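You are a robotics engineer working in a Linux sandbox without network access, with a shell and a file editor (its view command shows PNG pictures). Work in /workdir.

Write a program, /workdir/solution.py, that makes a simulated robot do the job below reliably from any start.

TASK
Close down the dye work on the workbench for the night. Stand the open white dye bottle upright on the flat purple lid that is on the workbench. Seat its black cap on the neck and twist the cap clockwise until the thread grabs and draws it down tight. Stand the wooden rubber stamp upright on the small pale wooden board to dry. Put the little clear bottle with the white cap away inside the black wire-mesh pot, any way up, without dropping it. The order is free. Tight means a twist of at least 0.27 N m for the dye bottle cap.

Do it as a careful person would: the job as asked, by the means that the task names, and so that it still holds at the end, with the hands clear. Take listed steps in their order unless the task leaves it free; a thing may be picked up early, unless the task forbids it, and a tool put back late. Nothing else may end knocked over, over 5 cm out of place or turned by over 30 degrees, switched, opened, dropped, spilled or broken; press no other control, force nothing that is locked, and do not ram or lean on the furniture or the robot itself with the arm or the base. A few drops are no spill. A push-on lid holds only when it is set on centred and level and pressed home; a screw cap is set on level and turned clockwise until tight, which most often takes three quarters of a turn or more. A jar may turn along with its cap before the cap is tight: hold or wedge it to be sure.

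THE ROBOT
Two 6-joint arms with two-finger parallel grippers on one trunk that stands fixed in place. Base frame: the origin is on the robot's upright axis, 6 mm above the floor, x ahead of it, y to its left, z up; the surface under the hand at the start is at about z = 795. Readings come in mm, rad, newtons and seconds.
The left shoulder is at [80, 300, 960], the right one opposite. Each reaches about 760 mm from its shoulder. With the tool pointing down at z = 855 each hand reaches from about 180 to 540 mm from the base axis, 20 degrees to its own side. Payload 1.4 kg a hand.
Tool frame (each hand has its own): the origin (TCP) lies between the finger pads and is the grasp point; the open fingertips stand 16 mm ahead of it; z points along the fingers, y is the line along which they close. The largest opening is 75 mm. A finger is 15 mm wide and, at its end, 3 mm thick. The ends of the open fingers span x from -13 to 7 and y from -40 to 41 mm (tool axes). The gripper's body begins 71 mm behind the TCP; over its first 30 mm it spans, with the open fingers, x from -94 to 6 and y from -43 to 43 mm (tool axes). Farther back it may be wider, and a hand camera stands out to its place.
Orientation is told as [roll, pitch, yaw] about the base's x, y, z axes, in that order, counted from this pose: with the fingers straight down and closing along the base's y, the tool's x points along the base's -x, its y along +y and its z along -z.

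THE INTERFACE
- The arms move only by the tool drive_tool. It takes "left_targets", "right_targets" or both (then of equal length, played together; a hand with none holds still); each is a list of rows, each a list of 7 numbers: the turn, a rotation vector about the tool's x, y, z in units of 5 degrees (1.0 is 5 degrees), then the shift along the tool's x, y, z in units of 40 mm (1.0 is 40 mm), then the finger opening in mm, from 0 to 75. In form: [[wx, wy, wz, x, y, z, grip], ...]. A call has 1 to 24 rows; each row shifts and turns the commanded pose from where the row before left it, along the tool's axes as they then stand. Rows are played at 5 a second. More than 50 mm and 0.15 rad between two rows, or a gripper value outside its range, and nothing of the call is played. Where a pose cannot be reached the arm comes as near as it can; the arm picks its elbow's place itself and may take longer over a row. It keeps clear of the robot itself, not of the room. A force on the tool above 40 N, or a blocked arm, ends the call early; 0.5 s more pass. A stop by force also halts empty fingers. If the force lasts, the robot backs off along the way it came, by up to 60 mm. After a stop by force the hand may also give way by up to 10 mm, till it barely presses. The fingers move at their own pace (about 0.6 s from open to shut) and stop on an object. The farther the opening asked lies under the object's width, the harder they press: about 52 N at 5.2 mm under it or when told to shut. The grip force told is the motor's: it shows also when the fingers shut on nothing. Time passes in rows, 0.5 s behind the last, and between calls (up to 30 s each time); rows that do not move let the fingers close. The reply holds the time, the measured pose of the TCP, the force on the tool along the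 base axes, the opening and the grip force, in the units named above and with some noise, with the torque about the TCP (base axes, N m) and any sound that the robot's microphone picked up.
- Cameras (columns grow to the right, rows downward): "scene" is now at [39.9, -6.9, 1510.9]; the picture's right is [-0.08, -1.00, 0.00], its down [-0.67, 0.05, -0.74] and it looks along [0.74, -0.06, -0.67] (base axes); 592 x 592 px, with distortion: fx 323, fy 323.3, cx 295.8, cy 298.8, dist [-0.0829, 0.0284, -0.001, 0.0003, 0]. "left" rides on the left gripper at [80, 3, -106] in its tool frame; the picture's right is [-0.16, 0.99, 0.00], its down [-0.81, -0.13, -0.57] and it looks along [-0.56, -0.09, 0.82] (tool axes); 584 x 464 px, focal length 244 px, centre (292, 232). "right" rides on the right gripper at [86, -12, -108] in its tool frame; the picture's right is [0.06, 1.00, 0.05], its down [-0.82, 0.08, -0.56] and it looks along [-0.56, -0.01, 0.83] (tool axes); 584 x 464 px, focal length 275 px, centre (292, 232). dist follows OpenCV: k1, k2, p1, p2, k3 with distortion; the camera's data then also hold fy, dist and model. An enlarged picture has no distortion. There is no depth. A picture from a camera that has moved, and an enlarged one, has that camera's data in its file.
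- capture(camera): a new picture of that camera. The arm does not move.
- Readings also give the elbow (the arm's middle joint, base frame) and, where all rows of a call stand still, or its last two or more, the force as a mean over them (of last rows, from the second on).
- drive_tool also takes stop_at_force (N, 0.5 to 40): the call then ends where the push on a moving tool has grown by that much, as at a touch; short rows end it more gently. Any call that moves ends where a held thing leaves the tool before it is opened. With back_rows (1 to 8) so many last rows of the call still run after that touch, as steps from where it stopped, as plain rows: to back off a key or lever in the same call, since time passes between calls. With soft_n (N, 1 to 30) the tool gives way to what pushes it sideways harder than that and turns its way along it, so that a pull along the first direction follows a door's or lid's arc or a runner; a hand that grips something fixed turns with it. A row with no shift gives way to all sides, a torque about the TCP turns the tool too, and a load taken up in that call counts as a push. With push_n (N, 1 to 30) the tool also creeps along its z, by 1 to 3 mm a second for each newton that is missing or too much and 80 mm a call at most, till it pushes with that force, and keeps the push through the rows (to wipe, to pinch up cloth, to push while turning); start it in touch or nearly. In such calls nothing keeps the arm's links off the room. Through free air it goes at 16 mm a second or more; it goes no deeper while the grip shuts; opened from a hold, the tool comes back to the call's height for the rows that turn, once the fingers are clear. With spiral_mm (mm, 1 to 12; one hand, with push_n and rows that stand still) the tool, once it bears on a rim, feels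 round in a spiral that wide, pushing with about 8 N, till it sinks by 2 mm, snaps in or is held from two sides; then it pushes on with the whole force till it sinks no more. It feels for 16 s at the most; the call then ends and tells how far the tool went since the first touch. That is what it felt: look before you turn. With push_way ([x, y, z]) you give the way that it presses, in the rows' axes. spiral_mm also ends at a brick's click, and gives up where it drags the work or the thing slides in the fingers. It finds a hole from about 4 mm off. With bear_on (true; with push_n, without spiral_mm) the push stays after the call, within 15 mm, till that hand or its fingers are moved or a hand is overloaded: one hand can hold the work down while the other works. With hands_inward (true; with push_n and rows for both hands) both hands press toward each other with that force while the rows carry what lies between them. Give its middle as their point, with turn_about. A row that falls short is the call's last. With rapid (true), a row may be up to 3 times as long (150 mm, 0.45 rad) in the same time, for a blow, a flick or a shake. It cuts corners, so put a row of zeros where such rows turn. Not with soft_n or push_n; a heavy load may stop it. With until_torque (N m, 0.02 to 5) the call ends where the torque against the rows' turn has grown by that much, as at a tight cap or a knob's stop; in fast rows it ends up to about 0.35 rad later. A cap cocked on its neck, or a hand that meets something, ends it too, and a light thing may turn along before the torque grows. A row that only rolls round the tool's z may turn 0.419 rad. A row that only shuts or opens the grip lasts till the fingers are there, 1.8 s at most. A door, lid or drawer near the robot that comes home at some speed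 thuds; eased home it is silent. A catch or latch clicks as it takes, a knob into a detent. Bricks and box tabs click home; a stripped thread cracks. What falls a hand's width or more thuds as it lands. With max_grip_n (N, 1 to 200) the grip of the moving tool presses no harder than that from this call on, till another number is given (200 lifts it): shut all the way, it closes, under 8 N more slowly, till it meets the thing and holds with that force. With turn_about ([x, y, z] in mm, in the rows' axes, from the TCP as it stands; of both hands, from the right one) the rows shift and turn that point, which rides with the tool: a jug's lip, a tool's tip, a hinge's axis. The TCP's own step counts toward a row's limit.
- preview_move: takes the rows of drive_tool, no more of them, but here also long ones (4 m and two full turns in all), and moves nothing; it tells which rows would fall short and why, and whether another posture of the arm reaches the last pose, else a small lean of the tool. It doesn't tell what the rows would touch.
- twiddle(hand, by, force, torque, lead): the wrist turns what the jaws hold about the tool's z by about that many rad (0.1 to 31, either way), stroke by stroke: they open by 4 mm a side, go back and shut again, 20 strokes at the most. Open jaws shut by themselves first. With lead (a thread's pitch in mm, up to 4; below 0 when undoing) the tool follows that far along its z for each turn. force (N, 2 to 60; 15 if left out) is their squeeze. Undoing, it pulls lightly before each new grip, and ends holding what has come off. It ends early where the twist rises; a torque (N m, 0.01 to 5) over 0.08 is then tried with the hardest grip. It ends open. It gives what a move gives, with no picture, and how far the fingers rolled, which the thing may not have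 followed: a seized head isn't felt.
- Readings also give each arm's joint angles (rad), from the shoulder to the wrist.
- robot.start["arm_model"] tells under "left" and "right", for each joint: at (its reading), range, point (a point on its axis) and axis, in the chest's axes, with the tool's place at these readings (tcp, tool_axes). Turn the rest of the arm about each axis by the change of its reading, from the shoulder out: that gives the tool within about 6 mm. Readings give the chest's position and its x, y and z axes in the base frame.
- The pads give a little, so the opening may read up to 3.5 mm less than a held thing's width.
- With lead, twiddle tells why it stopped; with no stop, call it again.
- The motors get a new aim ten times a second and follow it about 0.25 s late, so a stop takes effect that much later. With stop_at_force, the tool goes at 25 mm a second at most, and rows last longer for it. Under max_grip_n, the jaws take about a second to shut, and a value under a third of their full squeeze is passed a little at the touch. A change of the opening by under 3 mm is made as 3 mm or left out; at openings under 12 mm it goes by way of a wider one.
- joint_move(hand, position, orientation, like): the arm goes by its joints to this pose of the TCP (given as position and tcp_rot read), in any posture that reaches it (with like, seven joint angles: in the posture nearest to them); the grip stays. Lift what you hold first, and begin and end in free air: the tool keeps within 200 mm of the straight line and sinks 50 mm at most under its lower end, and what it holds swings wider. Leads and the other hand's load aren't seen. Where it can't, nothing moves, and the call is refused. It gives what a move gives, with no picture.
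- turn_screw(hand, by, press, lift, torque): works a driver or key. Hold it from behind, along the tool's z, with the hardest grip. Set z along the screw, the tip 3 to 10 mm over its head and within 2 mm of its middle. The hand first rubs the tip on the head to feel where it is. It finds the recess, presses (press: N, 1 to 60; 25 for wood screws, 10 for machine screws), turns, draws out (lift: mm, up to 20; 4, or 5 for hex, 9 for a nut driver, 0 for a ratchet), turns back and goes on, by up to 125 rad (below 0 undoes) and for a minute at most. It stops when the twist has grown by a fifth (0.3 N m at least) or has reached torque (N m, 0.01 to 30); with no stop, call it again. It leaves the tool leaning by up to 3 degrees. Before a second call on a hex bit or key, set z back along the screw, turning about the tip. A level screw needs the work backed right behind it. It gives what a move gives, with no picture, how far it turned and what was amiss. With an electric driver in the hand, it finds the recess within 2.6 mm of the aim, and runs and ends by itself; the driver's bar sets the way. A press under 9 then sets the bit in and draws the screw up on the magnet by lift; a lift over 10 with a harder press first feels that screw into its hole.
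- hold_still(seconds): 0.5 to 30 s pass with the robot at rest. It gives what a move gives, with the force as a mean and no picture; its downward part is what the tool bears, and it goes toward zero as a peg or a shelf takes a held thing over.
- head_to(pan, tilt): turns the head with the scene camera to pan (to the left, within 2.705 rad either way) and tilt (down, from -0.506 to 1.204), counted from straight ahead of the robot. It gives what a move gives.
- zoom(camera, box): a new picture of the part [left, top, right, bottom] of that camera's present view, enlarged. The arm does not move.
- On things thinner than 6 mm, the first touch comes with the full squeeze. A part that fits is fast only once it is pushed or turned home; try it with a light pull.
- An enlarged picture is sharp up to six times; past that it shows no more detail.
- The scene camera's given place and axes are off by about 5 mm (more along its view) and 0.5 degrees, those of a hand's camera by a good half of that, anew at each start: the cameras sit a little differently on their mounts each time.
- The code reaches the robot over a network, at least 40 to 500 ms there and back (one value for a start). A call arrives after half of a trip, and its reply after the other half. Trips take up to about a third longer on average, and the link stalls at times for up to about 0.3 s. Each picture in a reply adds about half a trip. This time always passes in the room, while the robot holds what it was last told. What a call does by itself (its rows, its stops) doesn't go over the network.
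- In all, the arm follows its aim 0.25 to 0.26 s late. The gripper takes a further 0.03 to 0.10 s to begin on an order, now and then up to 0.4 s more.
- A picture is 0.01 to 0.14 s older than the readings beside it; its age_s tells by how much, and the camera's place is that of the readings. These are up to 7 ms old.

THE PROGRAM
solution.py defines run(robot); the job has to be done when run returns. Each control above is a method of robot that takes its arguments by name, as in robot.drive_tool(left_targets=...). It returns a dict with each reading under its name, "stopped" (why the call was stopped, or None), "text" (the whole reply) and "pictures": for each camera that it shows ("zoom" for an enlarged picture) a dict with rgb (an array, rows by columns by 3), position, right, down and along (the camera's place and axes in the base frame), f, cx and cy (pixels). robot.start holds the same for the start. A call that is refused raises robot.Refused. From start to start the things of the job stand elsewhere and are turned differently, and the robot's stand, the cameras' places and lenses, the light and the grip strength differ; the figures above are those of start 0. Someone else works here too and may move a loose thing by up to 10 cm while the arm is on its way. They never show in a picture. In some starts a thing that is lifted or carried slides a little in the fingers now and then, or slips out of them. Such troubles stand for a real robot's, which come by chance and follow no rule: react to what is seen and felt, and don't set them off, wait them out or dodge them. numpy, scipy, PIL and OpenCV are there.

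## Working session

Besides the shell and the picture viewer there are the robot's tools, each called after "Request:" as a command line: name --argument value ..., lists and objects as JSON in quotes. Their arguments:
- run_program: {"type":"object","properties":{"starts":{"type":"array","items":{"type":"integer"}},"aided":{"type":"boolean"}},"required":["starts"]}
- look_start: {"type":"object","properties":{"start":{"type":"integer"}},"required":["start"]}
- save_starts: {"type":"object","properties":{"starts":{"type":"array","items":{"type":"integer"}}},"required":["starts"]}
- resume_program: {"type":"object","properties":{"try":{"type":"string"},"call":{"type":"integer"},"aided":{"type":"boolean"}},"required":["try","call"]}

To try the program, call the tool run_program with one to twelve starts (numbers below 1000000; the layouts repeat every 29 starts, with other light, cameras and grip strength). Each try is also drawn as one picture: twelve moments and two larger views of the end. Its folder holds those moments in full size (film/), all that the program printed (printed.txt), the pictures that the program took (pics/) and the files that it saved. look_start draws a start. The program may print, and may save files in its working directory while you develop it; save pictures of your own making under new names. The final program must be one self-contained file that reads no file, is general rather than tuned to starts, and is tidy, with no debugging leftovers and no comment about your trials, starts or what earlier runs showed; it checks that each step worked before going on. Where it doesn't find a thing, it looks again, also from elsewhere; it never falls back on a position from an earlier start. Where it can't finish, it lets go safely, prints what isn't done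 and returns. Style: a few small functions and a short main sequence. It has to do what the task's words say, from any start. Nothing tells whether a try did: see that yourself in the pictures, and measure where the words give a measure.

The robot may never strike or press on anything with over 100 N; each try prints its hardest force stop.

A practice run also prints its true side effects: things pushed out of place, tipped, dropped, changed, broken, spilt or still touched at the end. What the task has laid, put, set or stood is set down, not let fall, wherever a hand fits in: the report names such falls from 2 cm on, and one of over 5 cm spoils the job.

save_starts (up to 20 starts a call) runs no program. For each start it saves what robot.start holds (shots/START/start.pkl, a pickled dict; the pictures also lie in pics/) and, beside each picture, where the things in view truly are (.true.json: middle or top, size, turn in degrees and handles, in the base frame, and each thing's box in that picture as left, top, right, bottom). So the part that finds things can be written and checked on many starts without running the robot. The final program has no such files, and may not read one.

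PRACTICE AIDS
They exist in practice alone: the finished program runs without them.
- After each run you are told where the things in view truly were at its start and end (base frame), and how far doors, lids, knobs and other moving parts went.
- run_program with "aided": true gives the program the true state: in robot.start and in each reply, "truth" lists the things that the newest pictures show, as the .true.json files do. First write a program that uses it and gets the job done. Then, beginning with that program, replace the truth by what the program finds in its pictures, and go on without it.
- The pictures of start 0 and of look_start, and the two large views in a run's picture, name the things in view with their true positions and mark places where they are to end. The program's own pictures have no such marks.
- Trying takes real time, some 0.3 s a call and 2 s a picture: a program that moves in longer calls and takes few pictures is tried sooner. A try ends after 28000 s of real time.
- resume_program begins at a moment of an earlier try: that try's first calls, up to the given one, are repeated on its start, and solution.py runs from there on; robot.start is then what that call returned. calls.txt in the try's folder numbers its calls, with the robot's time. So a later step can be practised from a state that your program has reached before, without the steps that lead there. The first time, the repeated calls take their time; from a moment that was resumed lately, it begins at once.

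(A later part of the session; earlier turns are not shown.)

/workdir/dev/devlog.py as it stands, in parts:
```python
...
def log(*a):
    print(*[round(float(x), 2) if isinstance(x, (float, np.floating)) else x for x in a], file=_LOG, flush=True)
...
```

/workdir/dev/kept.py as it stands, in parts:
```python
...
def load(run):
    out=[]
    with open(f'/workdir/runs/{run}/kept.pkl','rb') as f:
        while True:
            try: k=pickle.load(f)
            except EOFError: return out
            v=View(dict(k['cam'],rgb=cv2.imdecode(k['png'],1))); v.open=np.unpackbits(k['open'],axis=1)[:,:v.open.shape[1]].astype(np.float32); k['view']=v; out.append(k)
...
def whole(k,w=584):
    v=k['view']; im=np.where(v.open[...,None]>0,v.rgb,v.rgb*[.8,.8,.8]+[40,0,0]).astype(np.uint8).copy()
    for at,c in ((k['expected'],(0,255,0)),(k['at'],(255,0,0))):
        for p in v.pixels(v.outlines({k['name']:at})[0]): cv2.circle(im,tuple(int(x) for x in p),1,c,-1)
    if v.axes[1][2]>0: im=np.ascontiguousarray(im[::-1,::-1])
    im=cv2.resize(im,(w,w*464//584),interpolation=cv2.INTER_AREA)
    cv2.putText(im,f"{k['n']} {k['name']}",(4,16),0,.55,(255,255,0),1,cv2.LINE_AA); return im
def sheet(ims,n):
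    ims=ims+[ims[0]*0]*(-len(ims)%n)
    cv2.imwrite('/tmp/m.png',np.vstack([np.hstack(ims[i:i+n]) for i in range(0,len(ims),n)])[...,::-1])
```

View /workdir/runs/038_start312/film.png

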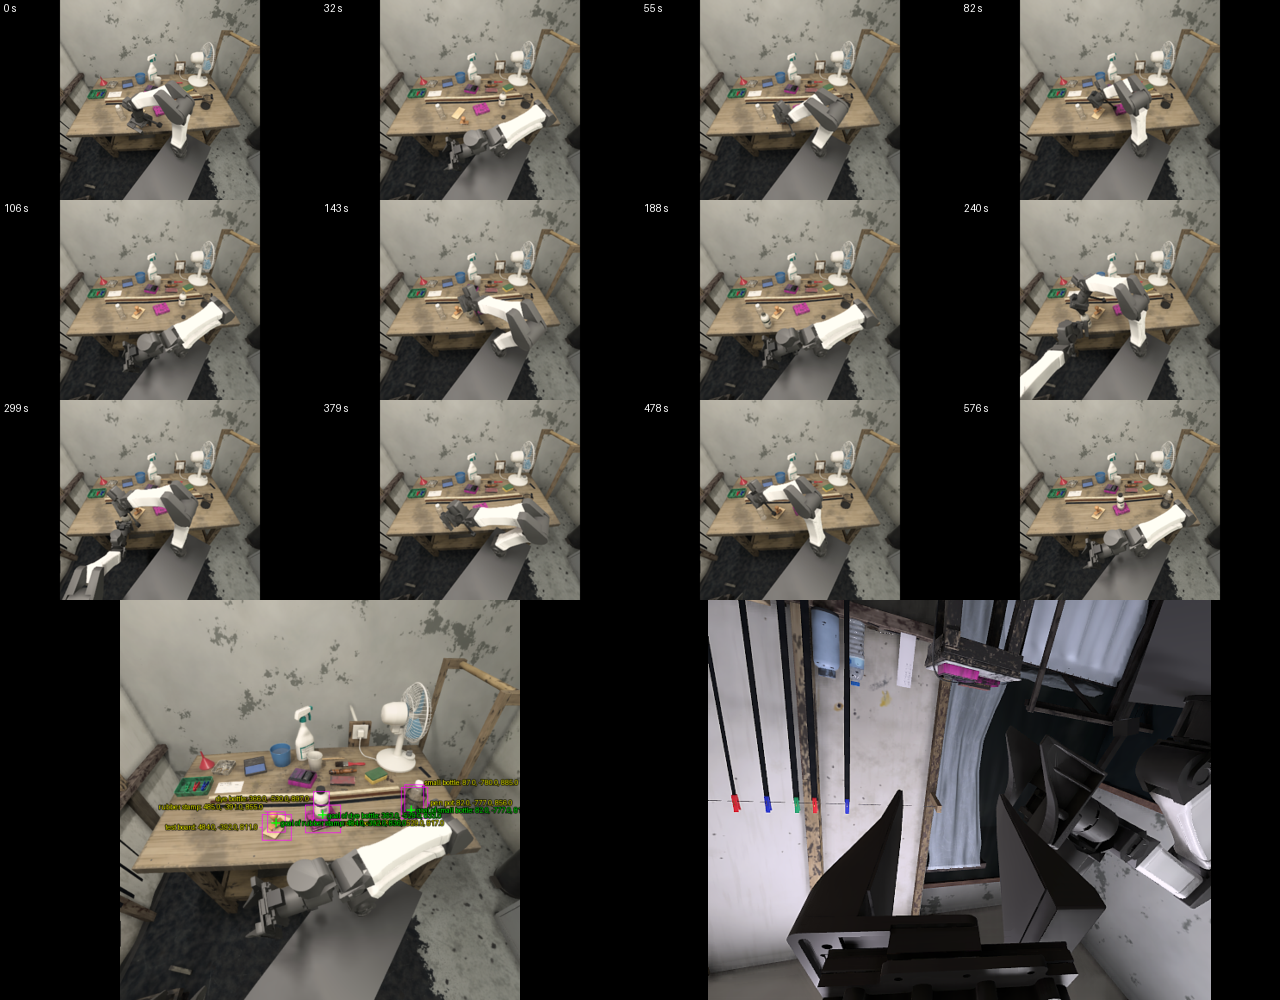

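Request:
run_program --starts '[315,316,317,318,319,320,321,322,323,324,325,326]'

```text
start 315: the program ran to its end; ended at 617 s after 366 calls; force stops 0; side effects: none; picture: runs/039_start315/film.png
truly, at the start (base frame, mm): small bottle middle [650.0, 118.0, 869.0], turned -101.0 degrees; pen pot middle [577.0, -500.0, 844.0], turned 8.0 degrees; dye bottle middle [559.0, -360.0, 866.0], turned -1.0 degrees; roller box lid middle [572.0, -128.0, 805.0], turned 170.0 degrees; rubber stamp middle [647.0, 216.0, 834.0], turned 33.0 degrees; test board middle [641.0, 47.0, 799.0], turned 88.0 degrees; dye bottle cap middle [626.0, -268.0, 802.0], turned 15.0 degrees; bottle cap middle [650.0, 118.0, 940.0], turned -101.0 degrees
truly, at the end (base frame, mm): small bottle middle [592.0, -511.0, 874.0], turned -151.0 degrees; pen pot middle [581.0, -503.0, 844.0], turned 9.0 degrees; dye bottle middle [576.0, -126.0, 886.0], turned 24.0 degrees; roller box lid middle [572.0, -128.0, 805.0], turned 170.0 degrees; rubber stamp middle [645.0, 39.0, 843.0], turned 5.0 degrees; test board middle [641.0, 47.0, 799.0], turned 88.0 degrees; dye bottle cap middle [576.0, -126.0, 952.0], turned 117.0 degrees
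truly, parts that move: peg jaw turns from 0 (shut) to 27 (open) degrees: -0 at the start, -0 to -0 on the way, -0 at the end; peg jaw turns from 0 (shut) to 27 (open) degrees: -0 at the start, -0 to -0 on the way, -0 at the end; roller box flap turns from 0 (shut) to 115 (open) degrees: -0 at the start, -0 to -0 on the way, -0 at the end; peg jaw turns from 0 (shut) to 27 (open) degrees: -0 at the start, -0 to -0 on the way, -0 at the end; dye roller turns from 0 (shut) to 360 (open) degrees: -0 at the start, -0 to -0 on the way, -0 at the end; desk fan vanes turns from 0 (shut) to 180 (open) degrees: 0 at the start, 0 to 0 on the way, 0 at the end; desk fan speed dial turns from 0 (shut) to 120 (open) degrees: 0 at the start, 0 to 0 on the way, 0 at the end
Setback: the cap is not to be seen

start 316: the program ran to its end; ended at 518 s after 321 calls; force stops 0; side effects: none; picture: runs/039_start316/film.png
truly, at the start (base frame, mm): small bottle middle [720.0, 172.0, 865.0], turned -142.0 degrees; pen pot middle [652.0, -426.0, 839.0], turned -7.0 degrees; dye bottle middle [656.0, -237.0, 861.0], turned 165.0 degrees; roller box lid middle [608.0, -46.0, 800.0], turned 79.0 degrees; rubber stamp middle [561.0, 184.0, 829.0], turned -158.0 degrees; test board middle [633.0, 95.0, 795.0], turned -96.0 degrees; dye bottle cap middle [552.0, -175.0, 798.0], turned -22.0 degrees; bottle cap middle [720.0, 172.0, 936.0], turned -142.0 degrees
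truly, at the end (base frame, mm): small bottle middle [654.0, -426.0, 869.0], turned 146.0 degrees; pen pot middle [652.0, -426.0, 839.0], turned -7.0 degrees; dye bottle middle [612.0, -45.0, 881.0], turned 177.0 degrees; roller box lid middle [608.0, -46.0, 800.0], turned 79.0 degrees; rubber stamp middle [638.0, 93.0, 838.0], turned 178.0 degrees; test board middle [633.0, 95.0, 795.0], turned -96.0 degrees; dye bottle cap middle [612.0, -45.0, 948.0], turned -173.0 degrees
truly, parts that move: roller box flap turns from 0 (shut) to 115 (open) degrees: -0 at the start, -0 to -0 on the way, -0 at the end; dye roller turns from 0 (shut) to 360 (open) degrees: -0 at the start, -0 to -0 on the way, -0 at the end; desk fan vanes turns from 0 (shut) to 180 (open) degrees: 0 at the start, 0 to 0 on the way, 0 at the end; desk fan speed dial turns from 0 (shut) to 120 (open) degrees: 0 at the start, 0 to 0 on the way, 0 at the end

start 317: the program ran to its end; ended at 538 s after 322 calls; force stops 0; side effects: none; picture: runs/039_start317/film.png
truly, at the start (base frame, mm): small bottle middle [759.0, 240.0, 883.0], turned -125.0 degrees; pen pot middle [554.0, -366.0, 857.0], turned -15.0 degrees; dye bottle middle [730.0, -344.0, 879.0], turned 126.0 degrees; roller box lid middle [691.0, -96.0, 818.0], turned 83.0 degrees; rubber stamp middle [561.0, 161.0, 847.0], turned 21.0 degrees; test board middle [693.0, 38.0, 813.0], turned -132.0 degrees; dye bottle cap middle [626.0, -212.0, 816.0], turned 55.0 degrees; bottle cap middle [759.0, 240.0, 954.0], turned -125.0 degrees
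truly, at the end (base frame, mm): small bottle middle [559.0, -368.0, 887.0], turned 171.0 degrees; pen pot middle [554.0, -366.0, 857.0], turned -15.0 degrees; dye bottle middle [694.0, -99.0, 899.0], turned 169.0 degrees; roller box lid middle [691.0, -96.0, 818.0], turned 83.0 degrees; rubber stamp middle [692.0, 40.0, 856.0], turned -21.0 degrees; test board middle [693.0, 38.0, 813.0], turned -132.0 degrees; bottle cap middle [559.0, -368.0, 958.0], turned 171.0 degrees
truly, parts that move: roller box flap turns from 0 (shut) to 115 (open) degrees: -0 at the start, -0 to -0 on the way, -0 at the end; dye roller turns from 0 (shut) to 360 (open) degrees: -0 at the start, -0 to -0 on the way, -0 at the end; peg jaw turns from 0 (shut) to 27 (open) degrees: -0 at the start, -0 to -0 on the way, -0 at the end; peg jaw turns from 0 (shut) to 27 (open) degrees: -0 at the start, -0 to -0 on the way, -0 at the end; peg jaw turns from 0 (shut) to 27 (open) degrees: -0 at the start, -0 to -0 on the way, -0 at the end

start 318: the program ran to its end; ended at 490 s after 313 calls; force stops 0; side effects: none; picture: runs/039_start318/film.png
truly, at the start (base frame, mm): small bottle middle [597.0, 259.0, 881.0], turned 131.0 degrees; pen pot middle [659.0, -450.0, 856.0], turned 164.0 degrees; dye bottle middle [581.0, -267.0, 878.0], turned 96.0 degrees; roller box lid middle [639.0, -123.0, 817.0], turned -6.0 degrees; rubber stamp middle [510.0, 177.0, 846.0], turned 9.0 degrees; test board middle [676.0, 47.0, 811.0], turned -32.0 degrees; bottle cap middle [597.0, 259.0, 952.0], turned 131.0 degrees; dye bottle cap middle [646.0, -223.0, 814.0], turned -41.0 degrees; 19 mm leather strap middle [755.0, -41.0, 808.0], its own corners [[733.0,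 -170.0, 808.0], [750.0, -481.0, 808.0], [797.0, 397.0, 808.0], [746.0, 77.0, 808.0]], 100% lying open
truly, at the end (base frame, mm): small bottle middle [655.0, -450.0, 885.0], turned 58.0 degrees; pen pot middle [659.0, -450.0, 856.0], turned 164.0 degrees; dye bottle middle [642.0, -122.0, 897.0], turned 108.0 degrees; roller box lid middle [639.0, -123.0, 817.0], turned -6.0 degrees; rubber stamp middle [670.0, 42.0, 855.0], turned 38.0 degrees; test board middle [676.0, 47.0, 811.0], turned -32.0 degrees; dye bottle cap middle [642.0, -122.0, 964.0], turned 52.0 degrees
truly, parts that move: roller box flap turns from 0 (shut) to 115 (open) degrees: -0 at the start, -0 to -0 on the way, -0 at the end; dye roller turns from 0 (shut) to 360 (open) degrees: -0 at the start, -0 to -0 on the way, -0 at the end; peg jaw turns from 0 (shut) to 27 (open) degrees: -0 at the start, -0 to -0 on the way, -0 at the end; desk fan vanes turns from 0 (shut) to 180 (open) degrees: 0 at the start, 0 to 0 on the way, 0 at the end; desk fan speed dial turns from 0 (shut) to 120 (open) degrees: 0 at the start, 0 to 0 on the way, 0 at the end

start 319: the program ran to its end; ended at 536 s after 317 calls; force stops 0; side effects: none; picture: runs/039_start319/film.png
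truly, at the start (base frame, mm): small bottle middle [729.0, 253.0, 869.0], turned -104.0 degrees; pen pot middle [593.0, -400.0, 843.0], turned -153.0 degrees; dye bottle middle [655.0, -167.0, 865.0], turned 178.0 degrees; roller box lid middle [549.0, -62.0, 804.0], turned 80.0 degrees; rubber stamp middle [566.0, 117.0, 833.0], turned -135.0 degrees; test board middle [693.0, 32.0, 799.0], turned -10.0 degrees; dye bottle cap middle [581.0, -191.0, 802.0], turned 19.0 degrees; bottle cap middle [729.0, 253.0, 940.0], turned -104.0 degrees; 19 mm leather strap middle [745.0, -77.0, 796.0], its own corners [[716.0, -205.0, 796.0], [718.0, -516.0, 796.0], [809.0, 359.0, 796.0], [742.0, 41.0, 796.0]], 100% lying open
truly, at the end (base frame, mm): small bottle middle [594.0, -403.0, 873.0], turned -157.0 degrees; pen pot middle [593.0, -400.0, 843.0], turned -153.0 degrees; dye bottle middle [553.0, -59.0, 885.0], turned -168.0 degrees; roller box lid middle [549.0, -62.0, 804.0], turned 80.0 degrees; rubber stamp middle [690.0, 30.0, 842.0], turned -108.0 degrees; test board middle [693.0, 32.0, 799.0], turned -10.0 degrees; dye bottle cap middle [553.0, -59.0, 952.0], turned -127.0 degrees
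truly, parts that move: roller box flap turns from 0 (shut) to 115 (open) degrees: -0 at the start, -0 to -0 on the way, -0 at the end; dye roller turns from 0 (shut) to 360 (open) degrees: -0 at the start, -0 to -0 on the way, -0 at the end; peg jaw turns from 0 (shut) to 27 (open) degrees: -0 at the start, -0 to -0 on the way, -0 at the end; peg jaw turns from 0 (shut) to 27 (open) degrees: -0 at the start, -0 to -0 on the way, -0 at the end; peg jaw turns from 0 (shut) to 27 (open) degrees: -0 at the start, -0 to -0 on the way, -0 at the end; desk fan vanes turns from 0 (shut) to 180 (open) degrees: 0 at the start, 0 to 0 on the way, 0 at the end

start 320: the program ran to its end; ended at 543 s after 359 calls; force stops 0; side effects: none; picture: runs/039_start320/film.png
truly, at the start (base frame, mm): small bottle middle [552.0, 332.0, 878.0], turned 88.0 degrees; pen pot middle [591.0, -300.0, 852.0], turned 0.0 degrees; dye bottle middle [627.0, -190.0, 874.0], turned -171.0 degrees; roller box lid middle [665.0, -1.0, 813.0], turned 172.0 degrees; rubber stamp middle [561.0, 234.0, 842.0], turned -2.0 degrees; test board middle [685.0, 313.0, 808.0], turned -17.0 degrees; bottle cap middle [552.0, 332.0, 949.0], turned 88.0 degrees; dye bottle cap middle [697.0, -119.0, 811.0], turned 9.0 degrees
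truly, at the end (base frame, mm): small bottle middle [592.0, -301.0, 882.0], turned 21.0 degrees; pen pot middle [591.0, -300.0, 852.0], turned 0.0 degrees; dye bottle middle [667.0, 4.0, 894.0], turned -128.0 degrees; roller box lid middle [665.0, -1.0, 813.0], turned 172.0 degrees; rubber stamp middle [683.0, 324.0, 851.0], turned 38.0 degrees; test board middle [685.0, 313.0, 808.0], turned -17.0 degrees; bottle cap middle [592.0, -301.0, 953.0], turned 21.0 degrees; dye bottle cap middle [667.0, 4.0, 961.0], turned 135.0 degrees
truly, parts that move: roller box flap turns from 0 (shut) to 115 (open) degrees: -0 at the start, -0 to -0 on the way, -0 at the end; dye roller turns from 0 (shut) to 360 (open) degrees: -0 at the start, -0 to -0 on the way, -0 at the end; peg jaw turns from 0 (shut) to 27 (open) degrees: -0 at the start, -0 to -0 on the way, -0 at the end; peg jaw turns from 0 (shut) to 27 (open) degrees: -0 at the start, -0 to -0 on the way, -0 at the end; peg jaw turns from 0 (shut) to 27 (open) degrees: -0 at the start, -0 to -0 on the way, -0 at the end

start 321: the program ran to its end; ended at 600 s after 345 calls; force stops 0; side effects: none; picture: runs/039_start321/film.png
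truly, at the start (base frame, mm): small bottle middle [673.0, 337.0, 877.0], turned 84.0 degrees; pen pot middle [530.0, -359.0, 851.0], turned 57.0 degrees; dye bottle middle [592.0, -220.0, 873.0], turned -129.0 degrees; roller box lid middle [671.0, -52.0, 812.0], turned 2.0 degrees; rubber stamp middle [594.0, 217.0, 841.0], turned 47.0 degrees; test board middle [648.0, 97.0, 807.0], turned 49.0 degrees; bottle cap middle [673.0, 337.0, 948.0], turned 84.0 degrees; dye bottle cap middle [659.0, -170.0, 810.0], turned -26.0 degrees
truly, at the end (base frame, mm): small bottle middle [532.0, -359.0, 881.0], turned -8.0 degrees; pen pot middle [529.0, -359.0, 851.0], turned 58.0 degrees; dye bottle middle [536.0, -124.0, 873.0], turned -100.0 degrees; roller box lid middle [671.0, -52.0, 812.0], turned 2.0 degrees; rubber stamp middle [650.0, 103.0, 850.0], turned -22.0 degrees; test board middle [648.0, 97.0, 807.0], turned 49.0 degrees; bottle cap middle [532.0, -359.0, 952.0], turned -8.0 degrees; dye bottle cap middle [659.0, -170.0, 810.0], turned -26.0 degrees
truly, parts that move: roller box flap turns from 0 (shut) to 115 (open) degrees: -0 at the start, -0 to -0 on the way, -0 at the end; dye roller turns from 0 (shut) to 360 (open) degrees: -0 at the start, -0 to -0 on the way, -0 at the end; peg jaw turns from 0 (shut) to 27 (open) degrees: -0 at the start, -0 to -0 on the way, -0 at the end; peg jaw turns from 0 (shut) to 27 (open) degrees: -0 at the start, -0 to -0 on the way, -0 at the end; peg jaw turns from 0 (shut) to 27 (open) degrees: -0 at the start, -0 to -0 on the way, -0 at the end; peg jaw turns from 0 (shut) to 27 (open) degrees: -0 at the start, -0 to -0 on the way, -0 at the end
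Setback: the right arm was stopped: out of reach
Setback: the right arm was stopped: out of reach
Setback: the right arm was stopped: out of reach
Setback: the right arm was stopped: out of reach
Setback: the right arm was stopped: out of reach
Setback: the right arm was stopped: out of reach
Setback: the right arm was stopped: out of reach
Not done: screwing the cap tight on the dye bottle
Not done: standing the dye bottle on the lid

start 322: the program ran to its end; ended at 553 s after 328 calls; force stops 0; side effects: none; picture: runs/039_start322/film.png
truly, at the start (base frame, mm): small bottle middle [707.0, 345.0, 881.0], turned 160.0 degrees; pen pot middle [579.0, -345.0, 856.0], turned 29.0 degrees; dye bottle middle [713.0, -289.0, 878.0], turned 131.0 degrees; roller box lid middle [685.0, -34.0, 817.0], turned 0.0 degrees; rubber stamp middle [613.0, 290.0, 846.0], turned 158.0 degrees; test board middle [683.0, 90.0, 811.0], turned 61.0 degrees; dye bottle cap middle [668.0, -177.0, 814.0], turned 30.0 degrees; bottle cap middle [707.0, 345.0, 952.0], turned 160.0 degrees
truly, at the end (base frame, mm): small bottle middle [575.0, -342.0, 885.0], turned 88.0 degrees; pen pot middle [579.0, -345.0, 856.0], turned 29.0 degrees; dye bottle middle [690.0, -35.0, 898.0], turned 162.0 degrees; roller box lid middle [685.0, -34.0, 817.0], turned 0.0 degrees; rubber stamp middle [676.0, 90.0, 855.0], turned 146.0 degrees; test board middle [683.0, 90.0, 811.0], turned 61.0 degrees; bottle cap middle [575.0, -342.0, 956.0], turned 88.0 degrees
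truly, parts that move: peg jaw turns from 0 (shut) to 27 (open) degrees: -0 at the start, -0 to -0 on the way, -0 at the end; peg jaw turns from 0 (shut) to 27 (open) degrees: -0 at the start, -0 to -0 on the way, -0 at the end; peg jaw turns from 0 (shut) to 27 (open) degrees: -0 at the start, -0 to -0 on the way, -0 at the end; roller box flap turns from 0 (shut) to 115 (open) degrees: -0 at the start, -0 to -0 on the way, -0 at the end; dye roller turns from 0 (shut) to 360 (open) degrees: -0 at the start, -0 to -0 on the way, -0 at the end; peg jaw turns from 0 (shut) to 27 (open) degrees: -0 at the start, -0 to -0 on the way, -0 at the end; buckle prong turns from 0 (shut) to 170 (open) degrees: -0 at the start, -0 to -0 on the way, -0 at the end

start 323: the program ran to its end; ended at 597 s after 341 calls; force stops 0; side effects: none; picture: runs/039_start323/film.png
truly, at the start (base frame, mm): small bottle middle [675.0, 434.0, 884.0], turned 15.0 degrees; pen pot middle [585.0, -288.0, 858.0], turned -22.0 degrees; dye bottle middle [723.0, -169.0, 880.0], turned 72.0 degrees; roller box lid middle [669.0, 43.0, 819.0], turned 62.0 degrees; rubber stamp middle [550.0, 334.0, 848.0], turned 94.0 degrees; test board middle [701.0, 210.0, 814.0], turned -180.0 degrees; dye bottle cap middle [665.0, -121.0, 817.0], turned 6.0 degrees; bottle cap middle [675.0, 434.0, 955.0], turned 15.0 degrees
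truly, at the end (base frame, mm): small bottle middle [582.0, -287.0, 888.0], turned -60.0 degrees; pen pot middle [585.0, -288.0, 858.0], turned -22.0 degrees; dye bottle middle [673.0, 47.0, 900.0], turned 67.0 degrees; roller box lid middle [668.0, 43.0, 819.0], turned 62.0 degrees; rubber stamp middle [700.0, 213.0, 857.0], turned 88.0 degrees; test board middle [701.0, 210.0, 814.0], turned -180.0 degrees; bottle cap middle [582.0, -287.0, 959.0], turned -60.0 degrees; dye bottle cap middle [673.0, 47.0, 967.0], turned -150.0 degrees
truly, parts that move: peg jaw turns from 0 (shut) to 27 (open) degrees: -0 at the start, -0 to -0 on the way, -0 at the end; peg jaw turns from 0 (shut) to 27 (open) degrees: -0 at the start, -0 to -0 on the way, -0 at the end; peg jaw turns from 0 (shut) to 27 (open) degrees: -0 at the start, -0 to -0 on the way, -0 at the end; dye roller turns from 0 (shut) to 360 (open) degrees: -0 at the start, -0 to -0 on the way, -0 at the end; roller box flap turns from 0 (shut) to 115 (open) degrees: -0 at the start, -0 to -0 on the way, -0 at the end; peg jaw turns from 0 (shut) to 27 (open) degrees: -0 at the start, -0 to -0 on the way, -0 at the end

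start 324: the program ran to its end; ended at 577 s after 310 calls; force stops 0; side effects: none; picture: runs/039_start324/film.png
truly, at the start (base frame, mm): small bottle middle [617.0, 277.0, 871.0], turned 43.0 degrees; pen pot middle [654.0, -355.0, 846.0], turned -110.0 degrees; dye bottle middle [695.0, -210.0, 868.0], turned -125.0 degrees; roller box lid middle [668.0, -90.0, 807.0], turned -80.0 degrees; rubber stamp middle [556.0, 191.0, 836.0], turned -40.0 degrees; test board middle [635.0, 65.0, 801.0], turned 139.0 degrees; dye bottle cap middle [589.0, -210.0, 804.0], turned -14.0 degrees; bottle cap middle [617.0, 277.0, 942.0], turned 43.0 degrees
truly, at the end (base frame, mm): small bottle middle [654.0, -359.0, 875.0], turned -23.0 degrees; pen pot middle [654.0, -355.0, 846.0], turned -110.0 degrees; dye bottle middle [671.0, -88.0, 888.0], turned -101.0 degrees; roller box lid middle [668.0, -90.0, 807.0], turned -80.0 degrees; rubber stamp middle [632.0, 69.0, 845.0], turned -110.0 degrees; test board middle [635.0, 65.0, 801.0], turned 139.0 degrees; dye bottle cap middle [671.0, -88.0, 954.0], turned 119.0 degrees
truly, parts that move: roller box flap turns from 0 (shut) to 115 (open) degrees: -0 at the start, -0 to -0 on the way, -0 at the end; dye roller turns from 0 (shut) to 360 (open) degrees: -0 at the start, -0 to -0 on the way, -0 at the end; peg jaw turns from 0 (shut) to 27 (open) degrees: -0 at the start, -0 to -0 on the way, -0 at the end; peg jaw turns from 0 (shut) to 27 (open) degrees: -0 at the start, -0 to -0 on the way, -0 at the end; desk fan vanes turns from 0 (shut) to 180 (open) degrees: 0 at the start, 0 to 0 on the way, 0 at the end

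start 325: the program ran to its end; ended at 481 s after 308 calls; force stops 0; side effects: none; picture: runs/039_start325/film.png
truly, at the start (base frame, mm): small bottle middle [692.0, 28.0, 871.0], turned 44.0 degrees; pen pot middle [636.0, -482.0, 846.0], turned 152.0 degrees; dye bottle middle [579.0, -301.0, 868.0], turned 90.0 degrees; roller box lid middle [568.0, -112.0, 807.0], turned 150.0 degrees; rubber stamp middle [621.0, 199.0, 836.0], turned -96.0 degrees; test board middle [575.0, 92.0, 801.0], turned 164.0 degrees; dye bottle cap middle [634.0, -257.0, 804.0], turned -32.0 degrees; bottle cap middle [692.0, 28.0, 942.0], turned 44.0 degrees; 19 mm leather strap middle [748.0, -80.0, 798.0], its own corners [[721.0, -208.0, 798.0], [728.0, -520.0, 798.0], [805.0, 356.0, 798.0], [743.0, 38.0, 798.0]], 100% lying open
truly, at the end (base frame, mm): small bottle middle [640.0, -483.0, 875.0], turned 23.0 degrees; pen pot middle [636.0, -482.0, 846.0], turned 152.0 degrees; dye bottle middle [570.0, -110.0, 888.0], turned 110.0 degrees; roller box lid middle [568.0, -112.0, 807.0], turned 150.0 degrees; rubber stamp middle [571.0, 92.0, 845.0], turned -108.0 degrees; test board middle [575.0, 92.0, 801.0], turned 164.0 degrees; dye bottle cap middle [570.0, -110.0, 954.0], turned 67.0 degrees
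truly, parts that move: peg jaw turns from 0 (shut) to 27 (open) degrees: -0 at the start, -0 to -0 on the way, -0 at the end; peg jaw turns from 0 (shut) to 27 (open) degrees: -0 at the start, -0 to -0 on the way, -0 at the end; roller box flap turns from 0 (shut) to 115 (open) degrees: -0 at the start, -0 to -0 on the way, -0 at the end; peg jaw turns from 0 (shut) to 27 (open) degrees: -0 at the start, -0 to -0 on the way, -0 at the end; dye roller turns from 0 (shut) to 360 (open) degrees: -0 at the start, -0 to -0 on the way, -0 at the end; desk fan vanes turns from 0 (shut) to 180 (open) degrees: 0 at the start, 0 to 0 on the way, 0 at the end; desk fan speed dial turns from 0 (shut) to 120 (open) degrees: 0 at the start, 0 to 0 on the way, 0 at the end

start 326: the program ran to its end; ended at 921 s after 575 calls; force stops 0; side effects: none; picture: runs/039_start326/film.png
truly, at the start (base frame, mm): small bottle middle [711.0, 316.0, 868.0], turned -43.0 degrees; pen pot middle [658.0, -300.0, 843.0], turned 7.0 degrees; dye bottle middle [736.0, -88.0, 865.0], turned -108.0 degrees; roller box lid middle [605.0, 91.0, 804.0], turned -55.0 degrees; rubber stamp middle [606.0, 228.0, 833.0], turned 3.0 degrees; test board middle [713.0, 182.0, 798.0], turned 5.0 degrees; bottle cap middle [711.0, 316.0, 939.0], turned -43.0 degrees; dye bottle cap middle [631.0, -93.0, 801.0], turned 22.0 degrees
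truly, at the end (base frame, mm): small bottle middle [663.0, -301.0, 872.0], turned -101.0 degrees; pen pot middle [658.0, -300.0, 843.0], turned 7.0 degrees; dye bottle middle [610.0, 94.0, 885.0], turned -97.0 degrees; roller box lid middle [605.0, 91.0, 804.0], turned -55.0 degrees; rubber stamp middle [723.0, 183.0, 842.0], turned 60.0 degrees; test board middle [713.0, 182.0, 798.0], turned 5.0 degrees; dye bottle cap middle [610.0, 94.0, 951.0], turned -146.0 degrees
truly, parts that move: roller box flap turns from 0 (shut) to 115 (open) degrees: -0 at the start, -0 to -0 on the way, -0 at the end; dye roller turns from 0 (shut) to 360 (open) degrees: -0 at the start, -0 to -0 on the way, -0 at the end; peg jaw turns from 0 (shut) to 27 (open) degrees: -0 at the start, -0 to -0 on the way, -0 at the end; peg jaw turns from 0 (shut) to 27 (open) degrees: -0 at the start, -0 to -0 on the way, -0 at the end; peg jaw turns from 0 (shut) to 27 (open) degrees: -0 at the start, -0 to -0 on the way, -0 at the end; peg jaw turns from 0 (shut) to 27 (open) degrees: -0 at the start, -0 to -0 on the way, -0 at the end; buckle prong turns from 0 (shut) to 170 (open) degrees: -0 at the start, -0 to -0 on the way, -0 at the end
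Setback: the board is not to be seen
Setback: the board is not to be seen
Setback: the board is not to be seen
Setback: the board is not where it should be
Setback: the board is not where it should be
Not done: standing the stamp on the board
```

```bash
cd /workdir/dev && ./lg 039_start321 "cal |PLAN|SETBACK|spots|sight cap|survey" 150 | head -24;  ./lg 039_start321 "." 420 | awk '/PLAN cap/{p=1} p{print} /SETBACK/{exit}' | tail -16
```

```text
survey False lid[674.2 -45.7 0. ] board[650.3 103.3 0. ] pot[530.4 -353.2 0. ] stamp[596.4 223.5 0. ] dye[593.8 -214.5 0. ] clear[675.6 344.1 0. ] cap
cal left 0.66 [1.4 1.4 -1. ] [-0.7 7.3 -6.6]
cal right 0.66 [-0.4 3.9 2.5] [2.7 -1. -2.7]
PLAN stamp board 0.81 left [596.4 223.5 863.6] [21.9 53. ] [650.3 103.3 872.6] [-48.4 53. ]
survey False lid[674.1 -45.7 0. ] board[650.3 103.2 0. ] pot[530.3 -353.2 0. ] stamp[652.5 108.8 9. ] dye[593.7 -214.5 0. ] clear[675.6 344. 0. ] cap[
spots 12.37 [534. -117.9 801.6] 41923.96 121.44
PLAN dye None 0.14 right [593.7 -214.5 886.6] [-8.9 56. ] [534. -117.9 886.6] [21. 56.]
survey False lid[674.1 -45.7 0. ] board[650.3 103.3 0. ] pot[530.3 -353.2 0. ] stamp[652.4 108.8 9. ] dye[537.4 -118.7 0. ] clear[675.6 344. 0. ] cap[
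spots 34.81 [516.4 -177. 801.6] 38.58 59.43
PLAN cap 38.58 [649.3 -147.8 820.1] [74.8 53. ]
sight cap 0.83 [20.9 -24.3 -6.1] shift [-23.1 28.5 -5.3]
SETBACK the right arm was stopped: out of reach
survey False lid[674.1 -45.7 0. ] board[650.3 103.3 0. ] pot[530.4 -353.2 0. ] stamp[652.4 108.7 9. ] dye[537.4 -118.7 0. ] clear[675.7 344.1 0. ] cap
cal left 0.59 [1.3 1.6 -1. ] [-1.3 6.8 -5.7]
cal right 0.55 [-0.3 3.2 2.4] [0.2 2. -8.6]
spots 27.19 [534. -117.9 801.6] 29.41 59.45
PLAN cap 29.41 [649.4 -147.8 820.1] [74.8 53. ]
sight cap 0.84 [23.3 -26.3 -2.6] shift [-23.1 28.4 -6. ]
SETBACK the right arm was stopped: out of reach
survey False lid[674.1 -45.7 0. ] board[650.3 103.3 0. ] pot[529.3 -353.1 0. ] stamp[652.6 108.8 9. ] dye[537.4 -118.7 0. ] clear[675.6 344. 0. ] cap[
cal left 0.59 [1.5 1.6 -1. ] [-1.3 7.1 -5.9]
cal right 0.55 [-0.3 3.1 2.5] [0.3 1.7 -8.5]
PLAN clear None 0.01 left [675.6 344. 946.6] [4.1 53. ] [542.2 6.4 946.6] [-31.3 53. ]
survey False lid[674. -45.7 0. ] board[650.3 103.3 0. ] pot[529.3 -353.1 0. ] stamp[652.4 108.8 9. ] dye[537.4 -118.7 0. ] clear[545.2 3.5 0. ] cap[65
PLAN cap 38.58 [649.3 -147.8 820.1] [74.8 53. ]
travel right 44.3 [393. -279. 1020.] [622. -391. 968.] [630. -217. 874.]
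 #88 t162.4 r n24 [636.8 -270.5 920.4] [-5.2 -57.2 70.3] F [-13.2 3.1 -2.3] T [-0.07 -0.04 -0.07] g 63.7 0.1 
 #89 t163.7 r n3 [633.7 -219.6 893.3] [-4.7 -56.8 79.5] F [-1.9 0.7 0.8] T [-0.03 -0.01 0] g 63.7 0.1 
 miss [-0.9 -1.7 -7.7] [-0.4 -0. 0. ] lead [-1.3 1. -3.6]
 #90 zoom right
sight cap 0.83 [20.9 -24.3 -6.1] shift [-23.1 28.5 -5.3]
 #91 t165.4 r n5 [641.5 -218.4 880.9] [-5.6 -56.9 80.4] F [-2.8 -0.3 1.3] T [-0.03 -0.09 0.04] g 63.7 0.0 ["right hand out of reach approached as far as the arm can: row 3 (row 3: the arm can't take that pose from this posture; short by 18.0 mm and 0.0 rad)"]
SETBACK the right arm was stopped: out of reach
```

```bash
cd /workdir/dev && ./lg 039_start326 "PLAN|SETBACK|find board|find stamp|displ (board|stamp)|sight board" 110 | tr '\n' ';' | cut -c1-3500; echo; ./lg 039_start315 "PLAN|SETBACK|find cap|displ|sight (pot|clear)|lowered" 110 | tr '\n' ';'
```

```text
 find board 0.7; find stamp 0.53;PLAN stamp board 1.2 left [607.9 221.9 858.1] [-50.1 53. ] [715.7 175.7 867.1] [7.3 53. ];sight board 0.69 [-2. -0.2 2.6] shift [1.2 -7.2 -10.1]; find board 0.35; refind board 0.62 [712.7 174.8 799. ]; refind board 0.62 [712.7 174.8 799. ]; find stamp 0.69; refind stamp 0.7 [712.7 177.1 805.7]; refind stamp 0.7 [712.5 177. 806. ];PLAN dye None 0.35 right [737.6 -94.7 881.1] [22.8 65. ] [567.4 -212.5 881.1] [9.8 65. ]; find board 0.36; refind board 0.61 [712.9 174.9 798.7]; refind board 0.61 [712.9 174.9 798.7]; find stamp 0.7; refind stamp 0.7 [712.3 177. 806.1]; refind stamp 0.7 [712.3 177. 806.1];PLAN cap 8.99 [628.2 -97.8 814.6] [-16.6 41. ]; find board 0.36; refind board 0.61 [712.9 174.9 798.7]; refind board 0.61 [712.9 174.9 798.7]; find stamp 0.7; refind stamp 0.7 [712.4 177. 806. ]; refind stamp 0.7 [712.4 177. 806. ];PLAN dye lid 0.03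 right [565.6 -214.7 881.1] [9.6 59. ] [606.8 85.3 901.1] [35.2 59. ]; find board 0.35; refind board 0.42 [710.6 192.7 799.9]; refind board 0.36 [712.5 174.7 799. ]; find stamp 0.69; refind stamp 0.69 [712.1 176.9 806.4]; refind stamp 0.69 [712.1 176.9 806.4];SETBACK the board is not to be seen; find board 0.35; find stamp 0.69; refind stamp 0.69 [717.8 178.6 801. ]; refind stamp 0.69 [717.8 178.6 801. ]; find board 0.65; find board 0.6; find board 0.66;PLAN stamp None 0.76 left [722.8 180. 858.1] [-16.3 53. ] [573.1 -49.9 858.1] [-40.3 53. ];displ stamp 0.38 0.36 [0.7 6.8 0. ]; find board 0.48; refind board 0.05 [859.9 -96.3 796.5]; refind board 0.04 [842.3 -111.6 795.1]; find stamp 0.54; refind stamp 0.54 [573. -44.9 789.3]; refind stamp 0.54 [573.1 -44.9 789.2];PLAN clear None 0.12 left [713.1 309.4 941.1] [0.8 62. ] [586. -129.9 941.1] [-39.3 62. ]; find board 0.48; find stamp 0.55; refind stamp 0.55 [570.1 -44.8 793. ]; refind stamp 0.55 [570.1 -44.8 793. ];PLAN clear pot 0.03 right [585.7 -133.3 941.1] [17.6 56. ] [656.2 -305.7 945.1] [-0.6 56. ]; find board 0.48; find stamp 0.54; refind stamp 0.54 [569.7 -44.7 793.6]; refind stamp 0.54 [569.7 -44.7 793.6];SETBACK the board is not to be seen; find board 0.48; find stamp 0.54; refind stamp 0.54 [570.7 -44.7 792.2]; refind stamp 0.54 [570.7 -44.7 792.2]; find board 0.76;PLAN stamp board 0.83 left [567.7 -44.5 858.1] [-46.2 53. ] [712.4 173.8 867.1] [-23. 53.];sight board 0.69 [1.4 9.7 2.3] shift [-2.8 -10.5 -11.6];sight board 0.74 [2.4 -0.2 -0. ] shift [-5.2 -10.3 -11.6]; find board 0.35; refind board 0.4 [711.9 193.1 798.7]; refind board 0.34 [711.6 174.4 800.3]; find stamp 0.69; refind stamp 0.69 [719.3 177.5 804.8]; refind stamp 0.69 [717.7 177. 806.3];SETBACK the board is not to be seen; find board 0.36; find stamp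 0.69; refind stamp 0.69 [722.3 178.3 802. ]; refind stamp 0.69 [722.3 178.3 802. ]; find board 0.71;PLAN stamp board 1.74 left [728.4 180. 858.1] [-28.2 68. ] [775.4 430. 867.1] [10.3 68. ];sight board 0.45 [-5.9 13.3 -3.4] shift [16.9 -17.1 -18.1];displ stamp 0.33 0.6 [0.4 -5.2 0. ];displ board 0.93 0.35 [2.3 -7.3 0. ];SETBACK the board is not where it should be; find board 0.35; refind board 0.33 [777.8 444.3 795.8]; refind board 0.32 [778.4 423.8 796.7]; find stamp 0.64; refind stamp 0.64 [728.6 179.7 798.5]; refind stamp 0.64 [728.6 179.7 798.5]; find board 0.71;PLAN stamp board 5.23 left [731.2 180.4 858.1] [-28.1 71. ] [785.3 436.5 867.1] [10.6 71. ];sight board 0.5 [2.4 -2.5 1.4] shift [11. -1.8 -23. ];displ stamp 0.31 0.65 [-13.3 -21.6 0. ];displ board 0.82 0.38 [-4.3 -5.8 0. ];SETBACK the

 find cap 0.88;PLAN stamp None 0.9 left [653.3 218.7 855.3] [-37.8 53. ] [544. -7.3 855.3] [-62.4 53. ];displ stamp 0.5 0.47 [-3. -1. 0.];lowered 1.91; find cap 0.88; refind cap 0.88 [633.9 -269. 788.3]; refind cap 0.88 [633.9 -269. 788.3];PLAN stamp board 3.64 right [542.3 -9. 855.3] [49.1 59. ] [646.4 49.3 864.3] [54.8 59. ];displ stamp 0.54 0.55 [-16.7 12.5 0. ];displ board 0.87 0.77 [-1.4 0.2 0. ];lowered 3.71; find cap 0.88; refind cap 0.88 [634. -269.1 788.1]; refind cap 0.88 [634. -269.1 788.1];PLAN stamp board 6.49 right [635.9 63.4 864.3] [62.2 59. ] [646.2 49.3 864.3] [54.8 59. ];lowered -6.41; find cap 0.88; refind cap 0.88 [634. -269.1 788.2]; refind cap 0.88 [634. -269.1 788.2];PLAN dye None 0.02 right [560.9 -359.2 878.3] [-6.7 56. ] [518.9 -241.9 878.3] [7.2 56. ];displ dye 0.83 0.46 [0.3 -3.6 0. ];lowered 0.51; find cap 0.33; refind cap 0.44 [615.4 -285.5 790.9]; refind cap 0.37 [629.3 -267.3 793.2];SETBACK the cap is not to be seen; find cap 0.33; find cap 0.77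;PLAN cap 30.42 [626.3 -269.8 811.8] [57.4 47. ];PLAN dye lid 0.01 right [524.5 -240.8 878.3] [7.3 56. ] [575.8 -126. 898.3] [18.6 56. ];displ dye 0.86 0.49 [2. -4.9 0. ];displ lid 0.82 0.76 [0.4 -0.1 0. ];lowered 0.75;PLAN clear pot 0.72 right [653.9 119.2 938.3] [29.2 74. ] [577.8 -497.8 942.3] [-20.9 74. ];sight pot 0.75 [8.2 -17.4 -2.7] shift [-1.4 11.3 -23.1];sight clear 0.58 [-17.2 20.9 8.4] shift [15.8 -9.7 -31.5];sight clear 0.6 [-0. 1.2 -0.5] shift [15.8 -10.9 -31. ];displ clear 1.0 0.26 [-2.6 2.6 0. ];displ pot 1.0 0.78 [0.6 0.5 0. ];lowered 0.78;
```

```bash
cd /workdir/dev && python3 - <<'E'
from kept import *
K=load('039_start326')
sel=[k for k in K if k['name'] in('board',)]
print([(k['n'],k['view'].eye[2]>1300) for k in sel])
sheet([whole(k,500) for k in sel[3:5]],2)
E
cat > t44.py <<'E'
import re,glob,numpy as np
np.set_printoptions(precision=1,suppress=True,linewidth=200)
num=lambda s:np.array(s.split(),float)
R=[]
for p in sorted(glob.glob('../runs/0[23][0-9]_*/log.txt')):
    if p<'../runs/026': continue
    cal={}; plan=None
    for l in open(p):
        v=re.findall(r'\[([^\]]*)\]',l)
        if l.startswith('cal ') and float(l.split()[2])>.45: cal[l.split()[1]]=num(v[1])
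        if l.startswith('PLAN'):
            w=l.split(); side='left' if 'left' in w else 'right'; plan=(w[1],side,num(v[0]),num(v[1])); k=0
        if plan and l.startswith('sight '+plan[0]) and plan[1] in cal:
            k+=1
            if k==2:
                n,side,g,(yaw,lean)=plan; b=np.array([60,300 if side=='left' else -300]); d=g[:2]-b; be=np.arctan2(d[1],d[0])
                s=num(v[1])-cal[side]; o=np.array([np.cos(be),np.sin(be)])
                R.append([yaw-np.degrees(be),lean,np.hypot(*d),s[:2]@o,np.cross(o,s[:2]),s[2]]); plan=None
R=np.array(R); print(len(R))
for a,b in ((-70,-45),(-45,-25),(-25,-10),(-10,10),(10,25),(25,45),(45,70)):
    m=(R[:,0]>a)&(R[:,0]<=b); print(a,b,m.sum(),R[m,3:].mean(0),R[m,3:].std(0),R[m,3].min())
for a,b in ((200,450),(450,550),(550,620),(620,680),(680,800)):
    m=(R[:,2]>a)&(R[:,2]<=b); print(a,b,m.sum(),R[m,3:].mean(0),R[m,3:].std(0))
E
python3 t44.py
```

```text
[(28, np.False_), (427, np.False_), (433, np.False_), (484, np.False_), (485, np.True_), (540, np.False_), (541, np.True_)]
400
-70 -45 10 [-0.5  2.1 -2.9] [4.  3.8 3.6] -5.4692312761044555
-45 -25 20 [-1.8  1.6 -1.4] [4.7 4.9 2.2] -9.968539898768688
-25 -10 54 [-0.1  3.8 -2.6] [4.8 6.4 5.9] -7.884212615739752
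-10 10 226 [ 1.  -0.1 -2.6] [4.6 5.1 4.8] -9.77838361154382
10 25 34 [-0.2 -3.4 -2.5] [3.6 5.8 3.8] -9.727591724812077
25 45 32 [ 1.1 -9.5 -2. ] [3.9 6.1 2.3] -7.287012550859832
45 70 24 [-0.2 -4.2 -2. ] [ 5.2 11.7  4.4] -16.72828332899482
200 450 74 [ 0.5 -3.8 -0.8] [ 4.2 10.3  3.7]
450 550 127 [ 0.9  1.5 -2.1] [4.6 4.8 4.4]
550 620 110 [-0.9 -0.4 -2.1] [3.7 5.6 4. ]
620 680 61 [ 0.4 -0.7 -3.7] [4.8 5.6 3.9]
680 800 28 [ 4.3 -3.8 -7.3] [5.8 5.9 7. ]/workdir/dev/t44.py:18: DeprecationWarning: Arrays of 2-dimensional vectors are deprecated. Use arrays of 3-dimensional vectors instead. (deprecated in NumPy 2.0)
  R.append([yaw-np.degrees(be),lean,np.hypot(*d),s[:2]@o,np.cross(o,s[:2]),s[2]]); plan=None
```

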